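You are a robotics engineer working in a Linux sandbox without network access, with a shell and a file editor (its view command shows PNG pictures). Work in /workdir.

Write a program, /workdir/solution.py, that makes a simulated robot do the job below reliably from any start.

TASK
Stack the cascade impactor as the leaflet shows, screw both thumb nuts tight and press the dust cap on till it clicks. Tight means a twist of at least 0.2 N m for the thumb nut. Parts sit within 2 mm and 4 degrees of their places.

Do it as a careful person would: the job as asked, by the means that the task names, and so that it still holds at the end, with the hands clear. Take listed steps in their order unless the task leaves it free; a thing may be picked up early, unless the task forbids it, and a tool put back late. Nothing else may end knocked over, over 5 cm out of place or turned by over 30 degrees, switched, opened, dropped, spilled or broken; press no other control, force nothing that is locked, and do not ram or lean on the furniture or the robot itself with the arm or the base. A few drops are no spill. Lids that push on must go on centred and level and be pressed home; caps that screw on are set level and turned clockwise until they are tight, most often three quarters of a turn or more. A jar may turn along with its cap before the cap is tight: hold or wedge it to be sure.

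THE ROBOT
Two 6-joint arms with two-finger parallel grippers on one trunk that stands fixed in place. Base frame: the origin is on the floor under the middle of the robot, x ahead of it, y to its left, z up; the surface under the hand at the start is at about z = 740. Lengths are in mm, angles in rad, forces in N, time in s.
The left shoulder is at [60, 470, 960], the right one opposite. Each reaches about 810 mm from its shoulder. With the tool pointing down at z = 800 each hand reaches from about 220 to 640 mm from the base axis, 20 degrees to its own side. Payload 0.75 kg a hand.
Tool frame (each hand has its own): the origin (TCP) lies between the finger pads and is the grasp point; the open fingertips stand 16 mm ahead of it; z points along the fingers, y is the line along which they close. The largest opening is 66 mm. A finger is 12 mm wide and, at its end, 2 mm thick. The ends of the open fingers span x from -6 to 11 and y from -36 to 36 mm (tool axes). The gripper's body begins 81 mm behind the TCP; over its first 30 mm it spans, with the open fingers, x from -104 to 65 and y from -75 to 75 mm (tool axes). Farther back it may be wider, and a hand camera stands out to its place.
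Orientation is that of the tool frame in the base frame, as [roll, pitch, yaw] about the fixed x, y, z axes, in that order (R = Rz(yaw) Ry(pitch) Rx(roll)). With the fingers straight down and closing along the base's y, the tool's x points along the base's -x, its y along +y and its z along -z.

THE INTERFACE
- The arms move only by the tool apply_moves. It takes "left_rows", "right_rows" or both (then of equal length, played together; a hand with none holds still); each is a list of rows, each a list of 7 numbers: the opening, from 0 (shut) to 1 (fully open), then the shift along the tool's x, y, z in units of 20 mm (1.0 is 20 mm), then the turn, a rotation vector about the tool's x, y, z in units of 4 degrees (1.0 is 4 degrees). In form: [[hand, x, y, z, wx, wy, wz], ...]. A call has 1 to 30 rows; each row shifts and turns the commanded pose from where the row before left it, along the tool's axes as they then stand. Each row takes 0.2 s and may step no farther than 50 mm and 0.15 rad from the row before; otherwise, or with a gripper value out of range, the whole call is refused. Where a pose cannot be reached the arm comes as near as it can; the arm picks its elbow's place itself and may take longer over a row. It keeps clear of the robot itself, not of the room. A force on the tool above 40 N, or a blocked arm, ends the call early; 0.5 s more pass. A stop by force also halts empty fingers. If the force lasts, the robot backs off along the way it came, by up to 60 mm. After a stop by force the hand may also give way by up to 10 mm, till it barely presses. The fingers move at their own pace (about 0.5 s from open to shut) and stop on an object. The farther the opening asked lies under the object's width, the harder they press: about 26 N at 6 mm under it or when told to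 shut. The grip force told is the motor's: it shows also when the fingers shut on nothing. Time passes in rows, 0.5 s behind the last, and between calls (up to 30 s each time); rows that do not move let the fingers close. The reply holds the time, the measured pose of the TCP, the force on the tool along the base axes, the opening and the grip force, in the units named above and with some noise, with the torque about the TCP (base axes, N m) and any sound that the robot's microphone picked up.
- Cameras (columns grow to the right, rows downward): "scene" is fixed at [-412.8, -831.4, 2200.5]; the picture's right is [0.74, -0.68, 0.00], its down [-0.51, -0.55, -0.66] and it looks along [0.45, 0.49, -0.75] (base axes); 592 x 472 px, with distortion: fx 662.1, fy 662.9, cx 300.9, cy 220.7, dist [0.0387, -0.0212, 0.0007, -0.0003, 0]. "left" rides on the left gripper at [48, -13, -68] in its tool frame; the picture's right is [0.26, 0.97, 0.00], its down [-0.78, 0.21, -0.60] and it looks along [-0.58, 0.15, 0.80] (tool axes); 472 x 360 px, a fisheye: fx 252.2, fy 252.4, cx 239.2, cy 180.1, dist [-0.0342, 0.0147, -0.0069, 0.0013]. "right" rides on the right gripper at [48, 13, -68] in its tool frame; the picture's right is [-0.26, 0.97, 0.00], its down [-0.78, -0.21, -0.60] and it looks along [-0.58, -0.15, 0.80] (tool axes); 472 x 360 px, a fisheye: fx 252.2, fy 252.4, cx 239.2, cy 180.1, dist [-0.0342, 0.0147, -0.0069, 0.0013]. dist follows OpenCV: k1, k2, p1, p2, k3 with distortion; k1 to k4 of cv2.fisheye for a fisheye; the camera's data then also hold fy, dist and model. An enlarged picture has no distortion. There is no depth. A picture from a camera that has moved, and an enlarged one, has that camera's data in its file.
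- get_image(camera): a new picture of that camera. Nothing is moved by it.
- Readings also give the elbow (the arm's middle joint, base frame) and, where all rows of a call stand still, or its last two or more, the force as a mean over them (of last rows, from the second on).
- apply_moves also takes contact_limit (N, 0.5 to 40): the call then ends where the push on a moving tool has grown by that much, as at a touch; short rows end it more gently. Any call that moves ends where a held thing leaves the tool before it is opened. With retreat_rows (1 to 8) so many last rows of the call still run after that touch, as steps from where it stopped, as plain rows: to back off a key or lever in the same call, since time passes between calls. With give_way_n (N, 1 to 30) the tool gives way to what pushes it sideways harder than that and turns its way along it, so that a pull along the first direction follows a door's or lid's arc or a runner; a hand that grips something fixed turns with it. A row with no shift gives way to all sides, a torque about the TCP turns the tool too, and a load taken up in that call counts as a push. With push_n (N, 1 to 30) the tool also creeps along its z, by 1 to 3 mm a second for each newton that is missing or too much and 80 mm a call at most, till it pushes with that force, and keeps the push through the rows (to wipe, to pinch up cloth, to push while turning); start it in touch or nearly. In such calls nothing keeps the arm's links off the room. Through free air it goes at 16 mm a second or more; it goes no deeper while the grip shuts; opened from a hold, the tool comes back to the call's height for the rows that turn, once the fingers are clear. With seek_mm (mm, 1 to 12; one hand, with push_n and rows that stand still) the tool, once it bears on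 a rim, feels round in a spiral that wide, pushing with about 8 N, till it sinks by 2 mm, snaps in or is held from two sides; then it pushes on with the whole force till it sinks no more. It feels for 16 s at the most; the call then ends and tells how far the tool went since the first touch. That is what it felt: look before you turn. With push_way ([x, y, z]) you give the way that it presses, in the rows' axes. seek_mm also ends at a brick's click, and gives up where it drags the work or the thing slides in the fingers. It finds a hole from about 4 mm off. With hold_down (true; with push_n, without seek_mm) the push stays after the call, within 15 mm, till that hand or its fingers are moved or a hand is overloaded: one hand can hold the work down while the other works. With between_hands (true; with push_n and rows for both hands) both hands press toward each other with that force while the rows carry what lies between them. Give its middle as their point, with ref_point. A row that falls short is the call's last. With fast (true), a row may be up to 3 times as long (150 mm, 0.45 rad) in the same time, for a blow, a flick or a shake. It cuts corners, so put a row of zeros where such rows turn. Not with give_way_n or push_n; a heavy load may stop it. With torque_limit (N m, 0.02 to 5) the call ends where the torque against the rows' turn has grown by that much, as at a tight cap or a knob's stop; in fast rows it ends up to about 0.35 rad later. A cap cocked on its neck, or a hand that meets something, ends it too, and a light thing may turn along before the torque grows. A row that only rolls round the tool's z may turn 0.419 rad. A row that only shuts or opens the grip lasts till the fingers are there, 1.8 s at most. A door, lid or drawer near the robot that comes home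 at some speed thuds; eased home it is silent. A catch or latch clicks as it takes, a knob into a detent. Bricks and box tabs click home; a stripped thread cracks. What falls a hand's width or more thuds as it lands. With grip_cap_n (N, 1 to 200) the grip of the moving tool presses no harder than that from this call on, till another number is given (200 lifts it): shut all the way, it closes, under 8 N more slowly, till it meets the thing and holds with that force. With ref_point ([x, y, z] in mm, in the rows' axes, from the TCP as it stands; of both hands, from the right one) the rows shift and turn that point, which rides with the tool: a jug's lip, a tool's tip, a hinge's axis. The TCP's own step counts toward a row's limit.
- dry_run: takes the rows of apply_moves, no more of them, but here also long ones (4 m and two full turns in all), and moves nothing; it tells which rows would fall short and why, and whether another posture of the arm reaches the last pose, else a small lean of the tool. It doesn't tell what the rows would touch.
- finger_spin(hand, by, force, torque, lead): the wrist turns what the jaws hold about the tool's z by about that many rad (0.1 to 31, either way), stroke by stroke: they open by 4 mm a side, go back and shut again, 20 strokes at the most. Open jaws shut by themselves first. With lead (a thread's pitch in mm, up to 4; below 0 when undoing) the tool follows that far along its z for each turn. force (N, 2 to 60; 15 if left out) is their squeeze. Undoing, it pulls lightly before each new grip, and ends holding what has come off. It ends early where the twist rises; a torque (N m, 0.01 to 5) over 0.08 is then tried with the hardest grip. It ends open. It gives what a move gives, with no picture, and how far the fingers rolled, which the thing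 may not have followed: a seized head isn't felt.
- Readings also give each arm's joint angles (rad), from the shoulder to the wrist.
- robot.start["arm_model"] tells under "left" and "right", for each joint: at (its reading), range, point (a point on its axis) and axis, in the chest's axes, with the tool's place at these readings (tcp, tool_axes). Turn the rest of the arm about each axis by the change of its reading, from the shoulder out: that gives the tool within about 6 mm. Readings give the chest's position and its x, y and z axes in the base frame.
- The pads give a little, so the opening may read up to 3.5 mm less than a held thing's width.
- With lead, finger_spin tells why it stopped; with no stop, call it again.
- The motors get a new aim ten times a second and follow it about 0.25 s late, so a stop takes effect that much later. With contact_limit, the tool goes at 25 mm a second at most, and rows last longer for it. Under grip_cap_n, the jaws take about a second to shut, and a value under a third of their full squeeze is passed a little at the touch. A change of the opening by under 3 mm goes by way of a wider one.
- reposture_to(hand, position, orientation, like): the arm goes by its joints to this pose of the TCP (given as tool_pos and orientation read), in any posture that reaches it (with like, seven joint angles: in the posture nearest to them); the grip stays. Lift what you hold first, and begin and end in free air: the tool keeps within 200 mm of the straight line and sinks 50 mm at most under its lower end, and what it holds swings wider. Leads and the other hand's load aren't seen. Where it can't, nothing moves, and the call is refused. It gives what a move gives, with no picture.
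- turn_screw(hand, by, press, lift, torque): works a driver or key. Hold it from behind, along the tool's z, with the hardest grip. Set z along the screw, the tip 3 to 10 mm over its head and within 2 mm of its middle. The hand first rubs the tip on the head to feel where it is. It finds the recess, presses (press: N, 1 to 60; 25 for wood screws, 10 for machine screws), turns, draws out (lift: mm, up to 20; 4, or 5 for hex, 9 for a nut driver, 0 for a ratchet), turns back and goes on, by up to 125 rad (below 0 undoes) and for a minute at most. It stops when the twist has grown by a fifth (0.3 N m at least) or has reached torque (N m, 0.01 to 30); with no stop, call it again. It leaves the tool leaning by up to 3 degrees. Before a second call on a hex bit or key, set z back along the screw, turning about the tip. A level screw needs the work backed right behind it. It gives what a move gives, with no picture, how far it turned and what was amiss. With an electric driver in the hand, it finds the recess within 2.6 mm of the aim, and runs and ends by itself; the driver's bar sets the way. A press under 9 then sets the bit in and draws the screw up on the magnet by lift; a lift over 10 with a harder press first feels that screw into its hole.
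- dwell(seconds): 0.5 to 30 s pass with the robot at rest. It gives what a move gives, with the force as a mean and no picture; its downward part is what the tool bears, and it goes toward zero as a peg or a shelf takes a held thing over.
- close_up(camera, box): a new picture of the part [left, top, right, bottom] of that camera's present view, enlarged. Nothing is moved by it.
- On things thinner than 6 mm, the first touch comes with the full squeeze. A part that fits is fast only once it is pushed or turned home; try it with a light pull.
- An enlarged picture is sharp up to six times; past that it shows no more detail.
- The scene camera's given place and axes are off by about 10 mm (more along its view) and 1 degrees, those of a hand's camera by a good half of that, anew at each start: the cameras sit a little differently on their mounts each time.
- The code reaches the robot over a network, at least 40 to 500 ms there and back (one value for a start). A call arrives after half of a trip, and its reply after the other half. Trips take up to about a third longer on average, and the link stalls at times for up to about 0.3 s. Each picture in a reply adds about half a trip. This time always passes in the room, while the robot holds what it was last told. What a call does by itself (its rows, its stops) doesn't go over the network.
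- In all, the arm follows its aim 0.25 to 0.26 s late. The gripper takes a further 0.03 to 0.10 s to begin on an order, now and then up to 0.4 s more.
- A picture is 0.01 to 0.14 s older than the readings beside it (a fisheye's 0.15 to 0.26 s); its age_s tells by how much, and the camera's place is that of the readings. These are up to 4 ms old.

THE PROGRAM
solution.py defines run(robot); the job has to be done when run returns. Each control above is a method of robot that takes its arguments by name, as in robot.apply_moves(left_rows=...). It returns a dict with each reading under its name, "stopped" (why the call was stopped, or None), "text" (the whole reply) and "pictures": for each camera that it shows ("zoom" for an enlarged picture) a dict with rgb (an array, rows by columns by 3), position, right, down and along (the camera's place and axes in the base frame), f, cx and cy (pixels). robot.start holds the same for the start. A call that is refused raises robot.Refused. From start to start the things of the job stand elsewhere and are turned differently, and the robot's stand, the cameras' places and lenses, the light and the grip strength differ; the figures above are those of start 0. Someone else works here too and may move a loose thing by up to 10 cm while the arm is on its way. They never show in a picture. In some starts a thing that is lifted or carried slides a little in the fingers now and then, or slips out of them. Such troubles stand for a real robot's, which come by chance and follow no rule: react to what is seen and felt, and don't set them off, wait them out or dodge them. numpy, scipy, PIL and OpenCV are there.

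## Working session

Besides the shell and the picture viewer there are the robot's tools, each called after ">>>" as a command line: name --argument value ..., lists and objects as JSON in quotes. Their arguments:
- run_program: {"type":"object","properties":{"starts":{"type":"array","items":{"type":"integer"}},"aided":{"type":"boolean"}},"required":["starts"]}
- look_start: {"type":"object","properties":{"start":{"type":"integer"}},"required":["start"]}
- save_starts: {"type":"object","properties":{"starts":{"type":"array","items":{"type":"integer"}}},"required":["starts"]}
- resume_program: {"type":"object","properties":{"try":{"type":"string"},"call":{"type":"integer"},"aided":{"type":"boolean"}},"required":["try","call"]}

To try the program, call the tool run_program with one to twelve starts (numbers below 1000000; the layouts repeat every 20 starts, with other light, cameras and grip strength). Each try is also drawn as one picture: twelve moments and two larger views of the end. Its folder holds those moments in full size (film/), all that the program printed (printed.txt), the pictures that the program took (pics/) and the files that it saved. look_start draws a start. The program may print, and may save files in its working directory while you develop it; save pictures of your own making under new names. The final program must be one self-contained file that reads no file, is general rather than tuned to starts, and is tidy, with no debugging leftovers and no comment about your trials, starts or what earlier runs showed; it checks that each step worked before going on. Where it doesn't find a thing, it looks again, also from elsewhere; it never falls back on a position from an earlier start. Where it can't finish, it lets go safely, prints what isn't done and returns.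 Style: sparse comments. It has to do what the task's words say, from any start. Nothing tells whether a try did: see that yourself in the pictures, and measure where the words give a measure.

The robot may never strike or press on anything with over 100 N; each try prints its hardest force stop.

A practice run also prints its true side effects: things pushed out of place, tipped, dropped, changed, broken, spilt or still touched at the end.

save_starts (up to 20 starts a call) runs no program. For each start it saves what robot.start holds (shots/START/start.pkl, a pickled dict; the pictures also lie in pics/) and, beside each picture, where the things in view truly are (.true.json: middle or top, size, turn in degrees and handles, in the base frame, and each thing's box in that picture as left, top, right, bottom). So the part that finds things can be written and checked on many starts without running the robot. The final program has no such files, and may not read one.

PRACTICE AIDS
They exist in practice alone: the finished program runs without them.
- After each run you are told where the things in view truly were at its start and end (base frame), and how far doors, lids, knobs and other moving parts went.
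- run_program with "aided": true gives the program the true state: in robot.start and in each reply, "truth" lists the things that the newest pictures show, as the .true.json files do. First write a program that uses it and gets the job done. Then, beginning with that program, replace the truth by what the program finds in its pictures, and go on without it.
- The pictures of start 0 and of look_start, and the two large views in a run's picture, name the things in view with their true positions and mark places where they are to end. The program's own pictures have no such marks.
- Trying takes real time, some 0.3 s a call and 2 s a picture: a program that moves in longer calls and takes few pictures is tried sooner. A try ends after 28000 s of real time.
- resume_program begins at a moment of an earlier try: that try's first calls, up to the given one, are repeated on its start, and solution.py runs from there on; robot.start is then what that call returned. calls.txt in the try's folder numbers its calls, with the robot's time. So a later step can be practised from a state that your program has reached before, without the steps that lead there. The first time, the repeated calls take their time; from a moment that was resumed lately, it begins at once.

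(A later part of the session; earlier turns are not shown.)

```bash
cd /workdir && sed -n 1260,1545p solution.py
```

```text
SNUG, TIGHT = 0.18, 0.22
PUSH_GAP = 46.0
# In a tight place a hand may roll, or stand aside so that one finger sweeps the part toward the other.
Grasp = namedtuple('Grasp', 'cost hand heading lean q roll aside', defaults=[0.0, 0.0])


def wide(kind, aside=0.0):
    return min(kind.width + 16 + 2 * abs(aside), FULL_GAP)


def grip_pose(kind, place, heading, lean, roll=0.0, aside=0.0):
    R = rot(roll * rot_z(heading)[:3, 0]) @ leaning(heading, lean)
    lowest = min((R @ (x, 0, FINGERTIP))[2] for x in FINGER[0, 1:3])
    height = max(kind.tip_height, 1 + wide(kind, aside) / 2 * abs(roll))
    return frame(R, place + np.r_[(aside * R[:, 1] - R @ PAD)[:2], height - lowest])


def push_pose(base, heading, lean):
    """The tool pose at which the fingertips meet the side of the base's slab."""
    R, way = leaning(heading, lean), rot_z(heading)[:, 0]
    half = SLAB.half[np.abs(way @ base[:3, :2]).argmax()]
    return frame(R, base[:3, 3] - half * way + 10 * UP - R @ (FINGER[0, 1], 0, FINGERTIP))


def hook_pose(yoke, heading, lean):
    """The tool pose at which the shut fingertips stand in the yoke's middle hole."""
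    R = leaning(heading, lean)
    return frame(R, yoke[:3, 3] + 4.5 * UP - R @ (PAD[0], 0, FINGERTIP))


def backed(T, back, up):
    """A tool pose drawn back against its heading, and raised."""
    return frame(T[:3, :3], T[:3, 3] - back * unit(np.cross(T[:3, 1], UP)) + up * UP)


def hover(T, scale=1.0):
    return backed(T, 60 * scale * max(-T[2, 0], 0), 42 * scale * -T[2, 2])


def tilt(T):
    return np.arccos(np.clip(T[2, 2], -1, 1))


def yaw_of(T):
    return np.arctan2(T[1, 0], T[0, 0])


def heading_of(T):
    return np.arctan2(-T[0, 1], T[1, 1])


def cheapest(options):
    return sorted((o for o in options if o.cost < np.inf), key=lambda o: o.cost)


class Hand(Planner):
    """One arm with its camera: looks, picks and sets down."""

    view, lean, sees_load = None, 0.0, False
    goal, shunned = None, ()

    def look(self, *first):
        arm, world = self.arm, self.world
        view = self.view = arm.look()
        world.mask_fingers(view)
        if arm.load:
            seen = self.between_fingers(arm.load, arm.grip)
            self.sees_load = seen is not None
            arm.grip = seen if self.sees_load else arm.grip
            view.carried.append((arm.load.solids, inv(world.mount[arm.side]) @ arm.grip))
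        seen = world.update(view, first)
        return all(t in seen for t in first)

    def between_fingers(self, thing, expected):
        """Where the last picture shows a thing in the tool's frame, though it may have slid or pivoted; else None."""
        view, solids = self.view, thing.solids
        view.pose, view.blockers = self.world.mount[view.side], view.carried[:1]
        pivots = [frame(rot_y(a), PAD) @ frame(None, -PAD) @ expected for a in np.radians(np.arange(-60, 61, 3))]
        starts = sorted((view.search(solids, T, 16, (0.94, 0.97, 1.0, 1.03, 1.06)) for T in pivots), key=lambda s: -s[0])
        fits = [view.fit(solids, T, spread(1.3, 0.04), widths=(*coarse, 3, 2, 1.5, 1, 1))
                for coarse in ((), (12, 8, 6, 4)) for T in (expected, starts[0][1], starts[1][1])]
        fit = max(fits, key=lambda f: f.match + 0.02 * (f is fits[0]) - 0.01 * np.linalg.norm((f.pose - expected)[:3, 3]))
        return fit.pose if fit.match > 0.3 else None

    def travel(self, T):
        goal = self.goal = self.reach(T, 0.0)
        if goal is None:
            raise Setback(f'{self.arm.side} arm cannot reach {np.round(T[:3, 3])}')
        self.arm.follow(self.route(goal), 18.0 if self.arm.load else 28.0)

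    def park(self):
        self.goal = None
        if joint_distance(self.arm.q, self.arm.rest) > 30:
            self.arm.follow(self.route(self.arm.rest), 28.0)

    def rate(self, poses, cloud, ignore=(), least=3.0, margin=0.03):
        """What it costs to pass through these poses (infinite if out of reach or too tight), and the first posture."""
        postures = [self.reach(T, margin) for T in poses]
        if any(q is None for q in postures):
            return np.inf, None
        room = [self.clearance([q], cloud, ignore, table=False) for q in (*postures, (postures[0] + postures[1]) / 2)]
        if min(room) < least:
            return np.inf, None
        strain = max(0.2 * abs(q[3]) + 0.1 * abs(q[5]) + 3 * max(0.7 - q[4], 0) + 3 * max(0.9 - q[2], 0)
                     + 25 * max(0.68 - q[2], 0) + 2 * max(q[2] - 2.4, 0) for q in postures)
        failed = sum(2.5 * np.exp(-(joint_distance(q, postures[0]) / 90) ** 2) for q in self.shunned)
        return np.sum(6 / np.minimum(room, 20) - 0.3) + strain + failed, postures[0]

    def grasps(self, thing, T, lean, rolls=(0,), asides=(0,)):
        """Ways to take or leave a thing that stands on the table at this pose."""
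        clouds, found = {aside: self.cloud(wide(thing.kind, aside)) for aside in asides}, []
        turns = np.radians(range(0, 360, 180 if thing.name == 'yoke bar' else 10))
        for turn, skew, aside in itertools.product(turns, rolls, clouds):
            across = np.sin(turn) - np.clip(np.sin(turn), -0.35, 0.35)
            heading, roll = yaw_of(T) + turn, skew + np.arctan(np.tan(thing.tip) * across)
            if abs(roll) < 0.35:
                G = grip_pose(thing.kind, T[:3, 3], heading, lean, roll, aside)
                cost, q = self.rate([hover(G, 1.3), G, backed(G, 0, 36)], clouds[aside], [thing], 4.0)
                cost += 30 * abs(roll) + 10 * abs(np.sin(turn) * np.sin(thing.tip))
                found.append(Grasp(cost, self, heading, lean, q, roll, aside))
        return cheapest(found)

    def pick(self, thing, grasp):
        arm, world = self.arm, self.world

        def goal():
            return grip_pose(thing.kind, world.pose(thing)[:3, 3], grasp.heading, grasp.lean, grasp.roll, grasp.aside)

        arm.opening, self.lean = wide(thing.kind, grasp.aside), grasp.lean
        self.travel(hover(goal(), 1.3))
        world.unsettle(thing, 1.5)
        if not self.look(thing):
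            raise Setback(f'the {thing.name} is not where it was')
        arm.glide(backed(goal(), 0, 4), 7.0)
        if not self.look(thing):
            raise Setback(f'the {thing.name} is not between the fingers')
        arm.glide(goal())
        arm.settle(goal(), np.array([1.0, 1.0, 0.7]), 3)
        self.close_on(thing, world.pose(thing))
        arm.glide(backed(arm.pose, 0, 36), 7.0)
        self.look()

    def squeeze(self, thing):
        self.arm.opening = thing.kind.width - 10
        self.arm.play()
        if not -5 < self.arm.gap - thing.kind.width < 2:
            raise Setback(f'the fingers missed the {thing.name}')

    def loosen(self, thing, room=9.0):
        self.arm.opening = thing.kind.width + room
        self.arm.play()

    def turn(self, nut, poses, warily):
        """One stroke on a nut; tells whether it met resistance."""
        self.squeeze(nut)
        for part in np.array_split(poses, len(poses) // 3 if warily else 1):
            self.arm.sweep(part)
            if warily and self.arm.torque[2] > SNUG:
                return True
        return False

    def wring(self, nut, poses):
        """Turns in small steps, at first empty to feel the wrist's own friction; gives the twist reached beyond that."""
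        arm, felt = self.arm, []
        for before, T in zip(poses, poses[1:]):
            if len(felt) == 2:
                self.squeeze(nut)
            arm.strain(T, before)
            felt.append(arm.torque[2])
            twist = np.mean(np.sort(felt)[-2:]) - max(np.mean(felt[:2]), 0.03)
            if twist > TIGHT + 0.1 and len(felt) > 5:
                break
        return twist

    def close_on(self, thing, T):
        arm = self.arm
        self.squeeze(thing)
        arm.load, arm.grip = thing, inv(arm.pose) @ T @ thing.lie
        thing.loose, thing.doubtful = False, True
        thing.lay(0.0)
        arm.grip[:3, :3] = rot(np.cross(arm.grip[:3, 2], arm.grip[:3, 2] * [1, 0, 1])) @ arm.grip[:3, :3]
        arm.grip[1, 3] = 0

    def carrying(self, T, grasp):
        """The tool pose that brings the load upright to this pose."""
        R, grip = leaning(grasp.heading, grasp.lean), self.arm.grip
        for _ in range(2):
            R = rot(np.cross(R @ grip[:3, 2], UP)) @ R
        if self.arm.load.name == 'yoke bar':
            x, y, _ = T[:3, :3].T @ R @ grip[:3, 0]
            R = rot_z(-np.arctan(y / x)) @ R
        return frame(R, T[:3, 3] - R @ grip[:3, 3])

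    def release(self):
        thing, self.arm.load = self.arm.load, None
        self.loosen(thing, 0.5)
        self.loosen(thing, 4.0)

    def set_down(self, put, spot):
        arm, thing = self.arm, self.arm.load

        def goal():
            R = leaning(put.heading, put.lean)
            T = frame(R) @ arm.grip
            lowest = apply(T, outline_points(thing.solids))[:, 2].min()
            pressed = 1 + thing.kind.radius * abs(np.sin(2 * tilt(T))) / 4
            G = frame(R, spot[:3, 3] - np.r_[apply(T, thing.waist)[:2], lowest + pressed])
            return backed(G, 0, max(grip_pose(thing.kind, spot[:3, 3], put.heading, put.lean)[2, 3] - 2 - G[2, 3], 0))

        self.travel(backed(goal(), 0, 36))
        self.look()
        arm.glide(goal())
        self.world.put(thing, arm.pose @ arm.grip @ frame(None, thing.waist), 3.0)
        thing.loose, thing.doubtful = True, put.lean != self.lean or tilt(arm.pose @ arm.grip) > 0.4
        self.release()
        arm.opening = wide(thing.kind)
        arm.glide(hover(arm.pose, 1.3), 7.0)
        thing.doubtful = not self.look(thing)

    def shove(self, push, far):
        """Slides the base over the table with both fingertips."""
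        arm, world, base = self.arm, self.world, self.world.base
        arm.opening = PUSH_GAP
        self.travel(backed(push_pose(world.pose(base), push.heading, push.lean), 30, 40))
        if not self.look(base):
            raise Setback('the base is not where it was')
        G, way = push_pose(world.pose(base), push.heading, push.lean), rot_z(push.heading)[:, 0]
        arm.settle(backed(G, 10, 0), np.array([3.0, 3.0, 1.0]))
        try:
            arm.glide(backed(G, -0.7 * far, 0), 2.0)
            lag = 0.7 * far - difference(arm.pose, G)[:3] @ way
            arm.glide(backed(G, -far - min(lag, 12), 0), 2.0)
        finally:
            world.put(base, frame(None, max(difference(arm.pose, G)[:3] @ way, 0) * way) @ world.pose(base), 3.0)
        arm.glide(backed(arm.pose, 12, 3))
        arm.glide(backed(arm.pose, 18, 37), 7.0)
        if not self.look(base):
            raise Setback('the base is not where it was pushed')

    def drag(self, yoke, hook, shift):
        arm, world = self.arm, self.world
        arm.opening = wide(yoke.kind)
        self.travel(backed(hook_pose(world.pose(yoke), hook.heading, hook.lean), 0, 50))
        world.unsettle(yoke, 1.5)
        for up, opening in ((12, arm.opening), (7, 0.0)):
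            if not self.look(yoke):
                raise Setback('the yoke bar is not where it was')
            G, arm.opening = hook_pose(world.pose(yoke), hook.heading, hook.lean), opening
            arm.settle(backed(G, 0, up), 1.5, 3)
        arm.settle(G, np.array([3.0, 3.0, 1.0]), 3)
        arm.glide(shift @ G, 2.0)
        world.put(yoke, shift @ world.pose(yoke), 3.0)
        arm.glide(backed(arm.pose, 0, 25))
        arm.opening = wide(yoke.kind)
        arm.glide(backed(arm.pose, 0, 25))
        yoke.doubtful = not self.look(yoke)

    def back_out(self):
        """Lets go of anything but a load, and rises clear of the work."""
        arm = self.arm
        arm.play()
        if arm.load and arm.gap < arm.load.kind.width - 6:
            arm.load = None
        if not arm.load and arm.gap > arm.opening + 3:
            arm.opening = arm.gap + 6
            arm.play()
        if joint_distance(arm.q, arm.rest) > 60:
            for rise in (45, 30, 15):
                if self.reach(backed(arm.pose, 0, rise), 0.0) is not None:
                    arm.glide(backed(arm.pose, 0, rise), 4.0)
                    break


# Fetching parts

# Where each hand looks from: x, y outward, z, heading inward, lean.
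OUTLOOKS = np.array([(380, 440, 1000, 1.5, -0.45), (420, 330, 1000, 1.2, -0.3), (300, 300, 1000, 1.6, -0.3),
                     (410, 170, 1010, 1.4, -0.2), (310, 120, 1010, 1.6, -0.15), (360, 30, 1020, 1.5, 0.0)])
OUTLOOK_SHIFTS = [(0, 0, 0, 0, 0), (15, -20, -10, -0.15, 0.08), (-15, 40, -10, 0.1, -0.1)]
# A part's place on the base (along the rods' line, height) and how far above it the part first engages.
Step = namedtuple('Step', 'name along level entry')
STEPS = [Step('filter holder', 0, 35, SPIGOT), Step('collection plate', 0, 46, SPIGOT),
         Step('blue stage', 0, 57, SPIGOT), Step('collection plate', 0, 71, SPIGOT),
         Step('green stage', 0, 82, SPIGOT), Step('collection plate', 0, 96, SPIGOT),
         Step('yellow stage', 0, 107, SPIGOT), Step('collection plate', 0, 121, SPIGOT),
         Step('red stage', 0, 132, SPIGOT), Step('inlet cone', 0, 146, SPIGOT), Step('yoke bar', 0, 169, 32),
```

```bash
cd /workdir && sed -n 1545,1890p solution.py
```

```text
         Step('red stage', 0, 132, SPIGOT), Step('inlet cone', 0, 146, SPIGOT), Step('yoke bar', 0, 169, 32),
         Step('thumb nut', -ROD_OFFSET, 178, 11), Step('thumb nut', ROD_OFFSET, 178, 11), Step('dust cap', 0, 191, 10)]
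Transfer = namedtuple('Transfer', 'cost thing take put')
Stand = namedtuple('Stand', 'cost hand pose sight q')
MIDDLE_LEAN, QUARTER = np.radians(8), np.pi / 2


def swing(take, put):
    """How far a load tips on the way between two postures."""
    side = take.hand.arm.side
    upright = forward(side, take.q)[2, :3]
    return np.arccos(min(forward(side, (take.q + put.q) / 2)[2, :3] @ upright, 1))


def transfers(thing, takes, puts):
    return [Transfer(take.cost + put.cost + 8 * swing(take, put) + joint_distance(take.q, put.q) / 400, thing, take, put)
            for take in takes for put in puts]


def faces(grasp, sense, thing, T):
    return bool(not thing.sideways or sense * np.cos(grasp.heading - yaw_of(T)) > 0)


def next_tip(tip):
    """A part that lies on its head is first put on its side."""
    return QUARTER if tip > 2.25 else 0.0


def approach(G, step, hand):
    """Rings come in between the rods; other parts wait to one side, where they do not hide their place."""
    if step.entry == SPIGOT:
        return backed(G, 62, step.entry + 14)
    return backed(G, 0, TUBE_TOP + 13 - step.level) @ frame(None, (0, 25 * hand.arm.outward, 0))


def rate_delivery(G, step, hand, least=1.5, margin=0.03):
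    cloud = hand.cloud(KINDS[step.name].width + 4)
    return hand.rate([approach(G, step, hand), backed(G, 0, step.entry + 9), G], cloud, (), least, margin)


class Bench:
    """Finds the parts on the table and gets them into a hand."""

    def __init__(self, robot):
        self.robot, self.world = robot, World()
        self.hands = [Hand(Arm(side, robot, self.world)) for side in SHOULDER]
        self.tours, self.shoves, self.part = 0, [], None

    def make_room(self, hand=None):
        for other in self.hands:
            if other is hand:
                hand.arm.resync()
            else:
                other.park()

    def tour(self):
        """Pictures of the whole table, each time from somewhat different places."""
        views, outlooks = [], OUTLOOKS + OUTLOOK_SHIFTS[self.tours % len(OUTLOOK_SHIFTS)]
        for hand in self.hands:
            arm, own = hand.arm, []
            arm.opening = FULL_GAP
            for x, y, z, heading, lean in outlooks:
                arm.follow([inverse(arm.side, frame(leaning(-heading * arm.outward, lean), (x, y * arm.outward, z)))], 35.0)
                own.append(arm.look())
            arm.follow([arm.rest], 35.0)
            if not self.tours:
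                self.world.find_mount(own)
            views += own
        for view in views:
            self.world.mask_fingers(view)
        self.tours += 1
        return views

    def prepare(self):
        for hand in self.hands:
            hand.arm.reposture(hand.arm.rest)
        self.world.survey(self.tour())
        for _ in range(2):
            if not all(thing.known for thing in self.world.things):
                self.world.review(self.tour())

    def go_round(self, point, leans, count):
        """Faces a point with a camera from several directions in turn; yields the hand that bears it."""
        options, chosen = [], []
        for hand, heading, lean, far in itertools.product(self.hands, range(0, 360, 15), leans, (185, 260)):
            R = leaning(*np.radians([heading, lean]))
            camera = frame(R) @ self.world.mount[hand.arm.side]
            T = frame(R, point - apply(camera, (0, 0, far)))
            cost, q = hand.rate([T, T], hand.cloud(FULL_GAP), least=15.0)
            options.append(Stand(cost + far / 6, hand, T, camera[:3, 2], q))
        while len(chosen) < count and cheapest(options):
            best, *others = cheapest(options)
            chosen.append(best)
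            options = [o._replace(cost=o.cost + 12 * (o.sight @ best.sight) ** 4) for o in others]
        for stand in sorted(chosen, key=lambda stand: (stand.hand.goal is None, stand.hand.arm.side, stand.q[5])):
            self.make_room(stand.hand)
            stand.hand.arm.opening = FULL_GAP
            stand.hand.travel(stand.pose)
            yield stand.hand

    def find(self, thing, points):
        """Looks closely at one point after another till the part is found."""
        for point in points:
            views = []
            for hand in self.go_round(point, (-25, -5, 15), 4):
                hand.look()
                views.append(hand.view)
            if len(views) > 1 and self.world.examine(views, thing, point):
                return True
        return False

    def seat(self, step):
        return self.world.pose(self.world.base) @ frame(None, (step.along, 0, step.level))

    def deliveries(self, hand, step, lean, grain):
        seat, found = self.seat(step), []
        if step.entry == SPIGOT:
            turns = [side + skew for side in (-90, 90) for skew in np.arange(-15, 16, grain)]
        else:
            turns = range(0, 360, 180 if step.name == 'yoke bar' else 10)
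        for heading in yaw_of(seat) + np.radians(turns):
            cost, q = rate_delivery(grip_pose(KINDS[step.name], seat[:3, 3], heading, lean), step, hand)
            found.append(Grasp(cost + 6 * lean**2 * (step.entry != SPIGOT), hand, heading, lean, q))
        return cheapest(found)[:4]

    def ways_in(self, step, ring_leans=(47, 52, 57)):
        usual = ring_leans if step.entry == SPIGOT else (0, 12, 24, 35, 45)
        for leans, grain in ((usual, 5), (np.linspace(usual[0] - 2, usual[-1] + 2, 8), 1.5)):
            found = [self.deliveries(hand, step, lean, grain) for hand in self.hands for lean in np.radians(leans)]
            if any(found):
                return [puts for puts in found if puts]
        return []

    def ways_off(self, thing, T):
        plain, rolled = [(-30, 0, 25, 45)], [range(-40, 51, 10), (0, -0.11, 0.11)]
        for leans, *skews in [plain, rolled] + [[*rolled, (-12, 12)]] * (thing.name == 'yoke bar'):
            found = [hand.grasps(thing, T, lean, *skews)[:6] for hand in self.hands for lean in np.radians(leans)]
            if any(found):
                return sorted((takes for takes in found if takes), key=lambda takes: takes[0].cost)[:6]
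        return []

    def direct(self, thing, T, ways):
        return cheapest(t for puts in ways
                        for t in transfers(thing, puts[0].hand.grasps(thing, T, puts[0].lean), puts))[:1]

    def across(self, thing, ways, spot):
        return cheapest(t for takes in ways
                        for t in transfers(thing, takes, takes[0].hand.grasps(thing, spot, takes[0].lean)))[:1]

    def free_spots(self, thing):
        """Poses on the mat with room around them, nearest to the thing first."""
        world = self.world
        P = np.array([(x, y, TABLE + 7) for x in np.arange(280, world.leaflet[0, 3] - 50, 20) for y in range(-360, 361, 20)])
        room = np.minimum(world.room(thing, P), world.leaflet[0, 3] - P[:, 0]) - thing.kind.radius
        merit = np.where(room > 12, 6 * np.minimum(room, 45) - np.linalg.norm(P - world.pose(thing)[:3, 3], axis=1), -np.inf)
        while merit.max() > -np.inf:
            x, y, _ = P[merit.argmax()]
            merit[np.linalg.norm(P[:, :2] - (x, y), axis=1) < 35] = -np.inf
            for yaw in thing.yaws(45):
                yield frame(rot_z(yaw), (x, y, TABLE))

    def relay(self, thing, ways, limit, twice=True):
        """A move across the table that leaves the thing better placed for these ways on, or the first of two such."""
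        fair = min(puts[0].cost for puts in ways) + 3.5
        takes = self.ways_off(thing, self.world.pose(thing)) if limit > fair else []
        best, goals = None, []
        for spot in self.free_spots(thing):
            if not takes or limit < fair:
                break
            for onward in self.direct(thing, spot, ways):
                goals.append((onward.cost, spot))
                for move in self.across(thing, takes, spot) if onward.cost < limit else []:
                    best, limit = (move, spot), onward.cost - 0.5
        if limit == np.inf and goals and twice:
            beyond_reach = self.ways_off(thing, min(goals, key=lambda goal: goal[0])[1])
            return self.relay(thing, beyond_reach, limit, False) if beyond_reach else None
        return best

    def next_move(self, step, things):
        """A transfer and its spot on the table, which is None where the part can go straight in."""
        ways = self.ways_in(step)
        plans = cheapest(t for thing in things for t in self.direct(thing, self.world.pose(thing), ways))
        for thing in things if ways else []:
            relay = self.relay(thing, ways, plans[0].cost - 4 if plans else np.inf)
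            if relay:
                return relay
        return (plans[0], None) if plans else None

    def pushes(self, far, skews=(0.0,)):
        """Ways to push the base by one of its sides into free room, with the pose that it then has."""
        world, base = self.world, self.world.base
        T = world.pose(base)
        for skew, k in itertools.product(skews, range(4)):
            heading = yaw_of(T) + k * QUARTER + skew
            way = rot_z(heading)[:, 0]
            after, found = frame(None, far * way) @ T @ frame(rot_z(skew)), []
            room = [SLAB.distance(apply(inv(after), world.pose(t)[:3, 3])) - t.kind.radius
                    for t in world.on_table() if t is not base]
            room.append(-apply(inv(world.leaflet) @ after, outline_points([SLAB]))[:, 0].max())
            for hand, lean in itertools.product(self.hands, np.radians((25, 35, 45, 52)) if min(room) > 8 else []):
                G, cloud = push_pose(T, heading, lean), hand.cloud(PUSH_GAP)
                cost, q = hand.rate([backed(G, 30, 40), backed(G, 10, 0)], cloud)
                found.append(Grasp(cost + hand.rate([G, backed(G, -far - 12, 0)], cloud, [base])[0], hand, heading, lean, q))
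            yield from ((push, after) for push in cheapest(found)[:1])

    def make_way(self, step, things):
        """Pushes the base aside where that brings a part within reach."""
        world, base, helpful = self.world, self.world.base, []
        state = world.x.copy()
        for far, push, after in [(far, *option) for far in (45.0, 90.0) for option in self.pushes(far)]:
            world.x[base.slot][:2] = after[:2, 3]
            found = self.next_move(step, things)
            helpful += [(push.cost + found[0].cost + far / 45, push, far)] if found else []
        world.x = state
        if not helpful:
            raise Setback(f'no way to bring the {step.name} to its place')
        _, push, far = min(helpful, key=lambda option: option[0])
        self.make_room(push.hand)
        self.shoves.append((push.heading, world.pose(base)))
        push.hand.shove(push, far)

    def draw_out(self, yoke):
        """Drags a yoke that no hand can grip to where one can; tells whether there was a way."""
        T, found = self.world.pose(yoke), []
        outline = apply(T, outline_points(yoke.solids))
        for far, bearing in itertools.product((30, 55), np.radians(range(0, 360, 45))):
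            way = far * rot_z(bearing)[:, 0]
            shift, room = frame(None, way), self.world.room(yoke, np.vstack([outline + way / 2, outline + way])).min()
            for takes in self.ways_off(yoke, shift @ T)[:1] if room > 5 else []:
                for hand, heading, lean in itertools.product(self.hands, np.radians(range(0, 360, 30)), (0.0, 0.2)):
                    G = hook_pose(T, heading, lean)
                    cost, q = hand.rate([backed(G, 0, 50), G, shift @ G], hand.cloud(wide(yoke.kind)), [yoke], 4.0)
                    found.append((Grasp(cost + takes[0].cost + 5 * lean, hand, heading, lean, q), shift))
        hook, shift = min(found, key=lambda option: option[0].cost, default=(None, None))
        if hook is None or hook.cost == np.inf:
            return False
        self.part = yoke
        self.make_room(hook.hand)
        hook.hand.drag(yoke, hook, shift)
        return True

    def push_back(self):
        while self.shoves:
            heading, before = self.shoves[-1]
            far = difference(self.world.pose(self.world.base), before)[:3] @ rot_z(heading)[:, 0]
            for push, _ in self.pushes(far, (0.0, -0.1, 0.1)) if far > 12 else []:
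                if np.cos(push.heading - heading) < -0.7:
                    self.make_room(push.hand)
                    push.hand.shove(push, far)
                    break
            self.shoves.pop()

    def take(self, transfer):
        hand, self.part = transfer.take.hand, transfer.thing
        self.make_room(hand)
        hand.pick(transfer.thing, transfer.take)

    def ways_round(self, thing, T, after):
        """Grasps from which a hand can tip a part toward this angle, with the sense and size of the change in lean."""
        found, spare = [], max(QUARTER + after - thing.tip, 0.01)
        for hand, sense, start in itertools.product(self.hands, (1, -1), np.arange(0, spare, 0.39)):
            for take in hand.grasps(thing, T, MIDDLE_LEAN + sense * (start - QUARTER / 2))[:2]:
                pitch = np.arctan2(abs(np.sin(thing.tip) * np.cos(take.heading - yaw_of(T))), np.cos(thing.tip))
                if faces(take, sense, thing, T):
                    found.append((take, sense, min(pitch - after, QUARTER)))
        return sorted(found, key=lambda way: way[0].cost)[:6]

    def righting(self, thing):
        """A transfer and its spot that tip a fallen part up, or else move it to where a hand can do so."""
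        T, before = self.world.pose(thing), (thing.tip, thing.floor)
        for after in (next_tip(thing.tip), thing.tip):
            takes, moves = self.ways_round(thing, T, after), []
            thing.lay(after)
            for spot in self.free_spots(thing) if takes else []:
                onward = [way[0].cost for way in self.ways_round(thing, spot, next_tip(after))[:1]] if after else [0]
                for cost, (take, sense, turn) in itertools.product(onward, takes):
                    for put in take.hand.grasps(thing, spot, take.lean + sense * turn):
                        total = cost + take.cost + put.cost + joint_distance(take.q, put.q) / 400
                        moves += [(Transfer(total, thing, take, put), spot)] * faces(put, sense, thing, spot)
                if any(move.cost < 6 + len(moves) / 40 for move, _ in moves):
                    break
            thing.lay(*before)
            if moves:
                return min(moves, key=lambda m: m[0].cost)
        raise Setback(f'no way to stand the {thing.name} up')

    def put_aside(self, hand):
        arm, thing = hand.arm, hand.arm.load
        self.world.put(thing, arm.pose @ arm.grip, 3.0)
        upright = np.clip(np.arctan2(-arm.grip[0, 2], -arm.grip[2, 2]), -0.6, 0.9)
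        held = Grasp(0.0, hand, heading_of(arm.pose), upright, arm.q)
        moves = [(move, spot) for spot in itertools.islice(self.free_spots(thing), 24)
                 for move in self.across(thing, [[held]], spot)]
        if not moves:
            raise Setback(f'no free place for the {thing.name}')
        move, spot = min(moves, key=lambda m: m[0].cost)
        hand.set_down(move.put, spot)

    def empty(self, hand):
        hand.back_out()
        if hand.arm.load:
            self.put_aside(hand)

    def fetch(self, step):
        """Picks up a part for this step, handing it on over the table where that helps."""
        things = [thing for thing in self.world.named(step.name) if thing.loose]
        if not self.world.base.known:
            raise Setback('the base is not in sight')
        for _ in range(10):
            for thing in things:
                if (thing.doubtful or not thing.known) and not self.find(thing, self.world.traces(thing)):
                    raise Setback(f'the {step.name} is not in sight')
            fallen = [thing for thing in things if thing.fallen]
            plan = self.righting(fallen[0]) if fallen else self.next_move(step, things)
            if plan is None:
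                stuck = step.name == 'yoke bar' and not self.ways_off(things[0], self.world.pose(things[0]))
                if not (stuck and self.draw_out(things[0])):
                    self.make_way(step, things)
                continue
            move, spot = plan
            self.take(move)
            if spot is None:
                return move.put
            move.put.hand.set_down(move.put, spot)
        raise Setback(f'the {step.name} does not get within reach')


# Assembly

STROKE_STEP, THREAD_LEAD = np.radians(7.5), 1.25 / (2 * np.pi)
# How high a nut stands above its seat when it is set on, and when it is nearly home.
NUT_RUN, NUT_SLACK = 7.0, 1.0
# How far a ring may stay off the axis, from one round of straightening to the next.
STRAIGHT = (1.2, 1.2, 1.3, 1.4, 1.5, 1.6, 1.7, 1.8, 1.9, np.inf)
TOLERANCE = 2.0
TRIES = 7
# Shifts of the tool (y outward) for a second view of a peg, best first.
SECOND_LOOKS = [(0, 45, -55), (20, 45, -35), (20, 35, -15), (30, 0, -45), (-25, 0, -25), (30, 0, -10)]


class Job(Bench):
    """Builds the impactor step by step."""

    def __init__(self, robot):
        super().__init__(robot)
        self.tasks = [(self.install, step) for step in STEPS]
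```

```bash
cd /workdir && sed -n 1886,2250p solution.py
```

```text
    """Builds the impactor step by step."""

    def __init__(self, robot):
        super().__init__(robot)
        self.tasks = [(self.install, step) for step in STEPS]
        self.tasks[-1:-1] = [(self.tighten, step) for step in STEPS if step.name == 'thumb nut']
        self.mounted, self.installed, self.bow = False, {}, 0.0

    def watch_base(self, hand):
        self.world.unsettle(self.world.base, 0.7)
        if hand.look(self.world.base):
            return True
        self.world.unsettle(self.world.base, 3.0)
        return self.world.confirm(hand.view, self.world.base)

    def find_base(self, hand):
        if not self.watch_base(hand):
            raise Setback('the base is not where it was')
        return hand.view

    def sight(self, step, views, solids):
        """A part's seat as these of the base's solids alone show it in the pictures, and whether they showed."""
        world, seen = self.world, False
        T, slack = world.pose(world.base), spread((1.0, 1.0, 0.5), (0.0003, 0.0003, 0.007))
        for view in views:
            view.pose = world.camera(view)
            world.block(view, world.base, solids)
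            fit = view.fit(solids, T, slack, widths=(4, 3, 2, 1.5, 1, 1))
            if fit.match > 0.38:
                T, seen = fit.pose, True
                slack = np.linalg.inv(np.linalg.inv(slack) + fit.information) + spread(0.2, 0.0003)
        return T @ frame(None, (step.along, 0, step.level)), seen

    def come_near(self, step, put):
        """Brings the load beside its place; gives the pictures taken there, for a peg from two sides."""
        hand, arm, views = put.hand, put.hand.arm, []

        def near():
            return approach(hand.carrying(self.seat(step), put), step, hand)

        def look_from(T):
            hand.travel(T)
            seen, G = self.watch_base(hand), hand.carrying(self.seat(step), put)
            pivot = np.linalg.norm(rotvec(G[:3, :3].T @ leaning(put.heading, put.lean)))
            if not hand.sees_load or pivot > 0.35 or rate_delivery(G, step, hand, 0.3, 0.0)[0] == np.inf:
                raise Setback(f'the {step.name} has slid too far in the fingers')
            return seen

        if step.entry != SPIGOT:
            cloud = hand.cloud(arm.gap, arm.load, arm.grip)
            for x, y, z in SECOND_LOOKS:
                far = near() @ frame(None, (x, y * arm.outward, z))
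                if hand.rate([far, near()], cloud, least=7.0)[0] < 9:
                    views = [hand.view] if look_from(far) else []
                    break
        if not look_from(near()) and not views:
            raise Setback('the base is not where it was')
        if arm.pose[2, 3] < near()[2, 3] - 4:
            arm.glide(near())
        return views + [hand.view]

    def lower(self, put, seat, start, end):
        """Lines the load up just above `start` and lowers it to `end`; tells how high above the seat it stays."""
        hand, arm = put.hand, put.hand.arm
        G = hand.carrying(seat, put)
        arm.glide(backed(G, 0, start + 2.5))
        arm.settle(backed(G, 0, start + 2.5), np.array([0.6, 0.6, 2.0]))
        arm.glide(backed(G, 0, end), 2.0)
        return (arm.pose @ arm.grip)[2, 3] - seat[2, 3]

    def stack(self, step, put):
        """Sets a ring into the one below. Rings have play, so each is drawn toward the base's axis."""
        hand, arm, world = put.hand, put.hand.arm, self.world
        views = self.come_near(step, put)
        for _ in range(4):
            arm.glide(backed(hand.carrying(self.seat(step), put), 0, step.entry + 9), 6.0)
            self.watch_base(hand)
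            views.append(hand.view)
            mouth, seen = self.sight(step, views, world.rings[-1:] or world.rigid)
            if not seen:
                raise Setback('the top of the stack is not in sight')
            to_axis = difference(self.sight(step, views, world.rigid)[0], mouth) * [1, 1, 0, 0, 0, 0]
            height = self.lower(put, nudge(mouth, np.clip(to_axis, -0.6, 0.6)), step.entry, -1)
            if height < step.entry - 1.3:
                centred = hand.carrying(nudge(mouth, np.clip(to_axis, -1.5, 1.5)), put)
                arm.settle(backed(centred, 0, height - 0.5), np.array([0.9, 0.9, 4.0]), 2)
                return
            views = []
        raise Setback(f'the {step.name} does not go in')

    def slip_over(self, step, put, pegs):
        """Brings the load down over pegs: (solids, height at which the load meets them, how far it must go on)."""
        hand, arm = put.hand, put.hand.arm
        for ahead in (0, 0, 1.5, -1.5):
            views, shift = self.come_near(step, put), frame(None, ahead * rot_z(put.heading)[:, 0])
            seats = [shift @ self.sight(step, views, solids)[0] for solids, _, _ in pegs]
            arm.glide(backed(hand.carrying(seats[0], put), 0, step.entry + 8))
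            if all(self.lower(put, seat, top, top - depth - 5.5) < top - depth for seat, (_, top, depth) in zip(seats, pegs)):
                return seats[-1]
            arm.glide(backed(hand.carrying(seats[0], put), 0, TUBE_TOP + 10 - step.level), 3.0)
        raise Setback(f'the {step.name} does not go on')

    def insert(self, step, put):
        tube = self.world.rings[-1:]
        if step.name == 'yoke bar':
            seat = self.slip_over(step, put, [(tube, step.entry, 3), (RODS, ROD_TOP - step.level, 3)])
            put.hand.arm.glide(backed(put.hand.carrying(seat, put), 0, 1), 3.0)
        elif step.name == 'thumb nut':
            self.slip_over(step, put, [([RODS[step.along > 0]], step.entry, 2.2)])
        elif step.name == 'dust cap':
            self.slip_over(step, put, [(tube, step.entry, 4)])
        else:
            self.stack(step, put)

    def mount(self, step):
        """Puts a part in its place and lets go; takes it up again where it is seen to sit high or askew."""
        put = self.fetch(step)
        hand, arm = put.hand, put.hand.arm
        for other in self.hands:
            other.arm.clicked = False
        for _ in range(3):
            self.insert(step, put)
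            away = backed(hand.carrying(self.seat(step), put), 60 * (step.entry == SPIGOT), step.entry + 14)
            self.mounted = True
            hand.release()
            self.watch_base(hand)
            seen = hand.between_fingers(self.part, arm.grip)
            if seen is None:
                raise Setback(f'the {step.name} is not seen in its place')
            T = arm.pose @ seen
            x, y, z = (inv(self.seat(step)) @ T)[:3, 3] - NUT_RUN * (step.name == 'thumb nut') * UP
            if z < 2 + 1.5 * (step.name == 'dust cap') and np.hypot(x, y) < 4.5 and tilt(T) < 0.02 + 0.8 / self.part.kind.radius:
                arm.glide(away, 8.0)
                return
            hand.close_on(self.part, T)
            self.mounted = False
            arm.glide(backed(arm.pose, 0, step.entry + 12), 3.0)
            hand.look()
        raise Setback(f'the {step.name} does not sit in its place')

    def strokes(self, step):
        """The hand, lean and run of headings (clockwise) that turn a nut best."""
        kind, place, found = KINDS[step.name], self.seat(step)[:3, 3], []
        headings = -STROKE_STEP * np.arange(round(2 * np.pi / STROKE_STEP))
        for hand, lean in itertools.product(self.hands, np.radians((0, 10, 20, 30, 40))):
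            cloud = hand.cloud(kind.width + 9)
            poses = [grip_pose(kind, place, heading, lean) for heading in headings]
            rated = 2 * [hand.rate([backed(G, 0, 29), G], cloud) for G in poses]
            for count, k in itertools.product((7, 10, 13, 17, 21), range(len(headings))):
                costs, postures = zip(*rated[k:k + count])
                if max(costs) < np.inf and np.abs(np.diff(postures, axis=0)).max() < 3 * STROKE_STEP:
                    cost = np.mean(costs) + 8 * lean + 50 / count
                    found.append(Grasp(cost, hand, headings[k] + headings[:count], lean, postures[0]))
        if not found:
            raise Setback('no hand can turn the thumb nut')
        return cheapest(found)[0]

    def screw(self, step, tight):
        """Turns a nut stroke by stroke: nearly home, or till it has twice borne the full twist."""
        plan, nut = self.strokes(step), self.part
        hand, arm, headings = plan.hand, plan.hand.arm, plan.heading
        first = headings[0]
        self.make_room(hand)
        left = NUT_SLACK if tight else NUT_RUN
        place = home = self.seat(step)[:3, 3] + left * UP

        def pose(heading, up=0.0):
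            return grip_pose(nut.kind, place + up * UP, heading, plan.lean)

        def find():
            self.find_base(hand)
            expected = frame(None, np.r_[self.seat(step)[:2, 3], place[2]])
            seen = hand.between_fingers(nut, inv(arm.pose) @ expected)
            if seen is None:
                raise Setback('the thumb nut is not seen on its stud')
            seen = (arm.pose @ seen)[:3, 3]
            # Aim a little toward where the nut first stood, or the loose base wanders with the strokes.
            return seen + np.clip(0.3 * (home - seen), -1, 1) * [1, 1, 0]

        arm.opening = nut.kind.width + 9
        hand.travel(pose(first, 29 - left))
        place, snug, proofs = find(), False, 0
        for _ in range(int(16 * np.pi / np.ptp(headings)) + 8):
            arm.resync()
            arm.settle(pose(first), np.array([0.8, 0.8, 1.5]), 3)
            left = place[2] - self.seat(step)[2, 3]
            if snug:
                twist = hand.wring(nut, [pose(first - a) for a in np.radians(np.arange(0, 43, 3))])
                snug, proofs = twist > SNUG - 0.06, (proofs + 1) * (twist > TIGHT)
            else:
                snug = hand.turn(nut, [pose(h, (h - first) * THREAD_LEAD) for h in headings[1:]], left < 2.2)
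            hand.loosen(nut)
            if proofs == 2 or (not tight and (snug or left < 1.8)):
                arm.glide(backed(arm.pose, 0, 25))
                return
            turned = (first + 0.5 - heading_of(arm.pose)) % (2 * np.pi) - 0.5
            arm.sweep([pose(first - a) for a in np.linspace(turned, 0, int(abs(turned) / STROKE_STEP) + 3)])
            place = find()
        raise Setback('the thumb nut does not get tight')

    def press_home(self, step):
        """Pushes on the cap with the shut fingers till it clicks."""
        puts = cheapest(puts[0] for puts in self.ways_in(step))
        if not puts:
            raise Setback('no hand can press the dust cap')
        put, cap = puts[0], self.part
        hand, arm, R = put.hand, put.hand.arm, leaning(put.heading, put.lean)
        tip = np.array([FINGER[0, 2] if put.lean else PAD[0], 0, FINGERTIP])

        def touch(up):
            return frame(R, self.seat(step)[:3, 3] + (cap.kind.height + up) * UP - R @ tip)

        self.make_room(hand)
        hand.travel(touch(14))
        self.find_base(hand)
        arm.opening = 4.0
        arm.glide(touch(5))
        arm.settle(touch(5), np.array([0.8, 0.8, 2.0]))
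        arm.glide(touch(0), 2.0)
        q, point = arm.q, apply(arm.pose, tip)
        for force in range(8, 57, 4):
            arm.press(q, point, force)
            if arm.force[2] > (12 if any(h.arm.clicked for h in self.hands) else 31):
                break
        arm.press(arm.q, point, 0)
        arm.glide(touch(20))
        if not any(h.arm.clicked for h in self.hands):
            raise Setback('the dust cap does not click')

    def ring_grasp(self, wanted):
        """The ring nearest to the wanted one that a hand can get at, and the grasp."""
        for k in sorted(range(2, 9), key=lambda k: abs(k - wanted)):
            step, found = STEPS[k], []
            kind = KINDS[step.name]
            for put in itertools.chain(*self.ways_in(step, (57, 66, 75))):
                G = grip_pose(kind, self.seat(step)[:3, 3], put.heading, put.lean)
                cost = put.hand.rate([backed(G, 62, -3), backed(G, 28, 0)], put.hand.cloud(kind.width + 6))[0]
                found.append(put._replace(cost=put.cost + cost))
            if cheapest(found):
                return k, cheapest(found)[0]
        raise Setback('no hand can get at the rings')

    def draw_in(self, wanted, offset):
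        """Takes a ring of the stack lightly between the fingers and moves it back by this offset."""
        k, put = self.ring_grasp(wanted)
        hand, arm, step, kind = put.hand, put.hand.arm, STEPS[k], KINDS[STEPS[k].name]
        self.make_room(hand)
        arm.opening = kind.width + 6
        hand.travel(backed(grip_pose(kind, self.seat(step)[:3, 3], put.heading, put.lean), 62, 0))
        place = self.sight(step, [self.find_base(hand)], self.world.rings[k - 1:k + 2])[0][:3, 3]
        there, home = (grip_pose(kind, place - share * offset, put.heading, put.lean) for share in (0, 1.3))
        arm.settle(backed(there, 28, 0), np.array([1.0, 1.0, 2.0]), 3)
        trim = arm.trim
        try:
            arm.settle(there, np.array([1.0, 1.0, 2.0]), 2)
            home = nudge(home, difference(arm.pose, there) * np.r_[0, 0, 1, 1, 1, 1])
            arm.opening = kind.width - 2.5
            arm.play()
            arm.settle(home, np.array([0.6, 0.6, 3.0]), 4)
        finally:
            # Ease off before letting go, or the arm springs aside and brushes the ring.
            held, arm.trim = arm.pose, trim
            arm.play([arm.aim_for(arm.q)], rest=0)
            for room in (1, 6):
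                arm.opening = kind.width + room
                arm.play()
            arm.glide(backed(held, 60, 0), 6.0)

    def straighten(self):
        """Rings have play and wander as the base is jolted; those that stand out are drawn back to the axis."""
        world = self.world
        for allowed in STRAIGHT:
            views = [self.find_base(hand) for hand in self.go_round(self.seat(STEPS[5])[:3, 3], (15, 30), 3)]
            axis, offsets = self.sight(STEPS[0], views, world.rigid)[0], {}
            for k in range(1, len(world.rings)):
                offsets[k] = (self.sight(STEPS[0], views, world.rings[k - 1:k + 2])[0] - axis)[:3, 3] * [1, 1, 0]
            self.bow, worst = max((np.linalg.norm(offset), k) for k, offset in offsets.items())
            if self.bow < allowed:
                return
            self.draw_in(worst, offsets[worst])

    def recover(self):
        """Empties the hands, draws them back and looks at the whole table again."""
        for hand in self.hands:
            if hand.goal is not None:
                hand.shunned += (hand.goal,)
            self.empty(hand)
        self.make_room()
        for hand in self.hands:
            hand.arm.trim = np.zeros(6)
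            hand.arm.reposture(hand.arm.rest)
        for thing in self.world.things:
            thing.loose = not thing.built_in
        self.world.review(self.tour())
        if self.part and self.part.loose and self.part.doubtful:
            self.account_for(self.part, self.tasks[0][1])

    def account_for(self, part, step):
        """Looks for the part last handled, which may have fallen, and notes whether it is in its place."""
        seat, traces = [apply(self.seat(step), part.waist)], self.world.traces(part)
        if self.find(part, seat + traces if self.mounted else traces + seat):
            outline = apply(inv(self.seat(step)) @ self.world.pose(part), outline_points(part.solids))
            stray = distance(KINDS[step.name].solids, outline).max()
            self.mounted = stray < 3.5 + NUT_RUN * (step.name == 'thumb nut')
        if self.mounted:
            part.lay(0.0)
            part.loose, part.doubtful = False, True

    def install(self, step):
        if not self.mounted:
            self.mount(step)
        if step.name == 'thumb nut':
            self.screw(step, tight=False)
        elif step.name == 'dust cap':
            self.press_home(step)
        self.world.build_in(self.part, (step.along, 0, step.level + NUT_SLACK * (step.name == 'thumb nut')))
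        self.mounted, self.installed[step] = False, self.part

    def tighten(self, step):
        """A tight nut may clamp the rings, so they are lined up first."""
        self.persist(self.straighten)
        self.part = self.installed[step]
        self.world.build_in(self.part, None)
        self.screw(step, tight=True)
        self.world.build_in(self.part, (step.along, 0, step.level))

    def persist(self, action, *arguments):
        """Does something, after a setback anew; tells whether it worked."""
        for hand in self.hands:
            hand.shunned = ()
        for attempt in range(TRIES):
            try:
                if attempt and self.world.leaflet is not None:
                    self.recover()
                action(*arguments)
                return True
            except (Setback, self.robot.Refused) as trouble:
                print(f'Setback: {trouble}')
        return False

    def withdraw(self):
        for hand in self.hands:
            try:
                if hand.arm.load:
                    self.empty(hand)
                hand.park()
            except (Setback, self.robot.Refused) as trouble:
                print(trouble)

    def work(self):
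        while self.tasks and self.persist(*self.tasks[0]):
            del self.tasks[0]
        if not self.tasks:
            self.persist(self.push_back)
            self.persist(self.straighten)
        self.withdraw()


def run(robot):
    job = Job(robot)
    if job.persist(job.prepare):
        job.work()
    left = [f'{action.__name__} the {step.name}' for action, step in job.tasks]
    left += [f'line up the rings, which stand {job.bow:.1f} mm off'] * bool(job.bow > TOLERANCE)
    print(f"Not done: {', '.join(left)}." if left else 'The impactor is stacked, both nuts are tight and the cap is on.')
```

```bash
cd /workdir && ls; ls runs 2>/dev/null | tail -5; ls tries 2>/dev/null | tail -30
```

```text
__pycache__
build.py
dev.py
ed.py
harness.py
mont.py
pics
plt.py
res.py
runs
shots
show.py
sm.py
solution.py
src
src_024
src_025
src_026
src_027
src_028
src_030
src_034
start0
tmp
tr.py
035_start119
035_start122
035_start127
035_start133
035_start139
```

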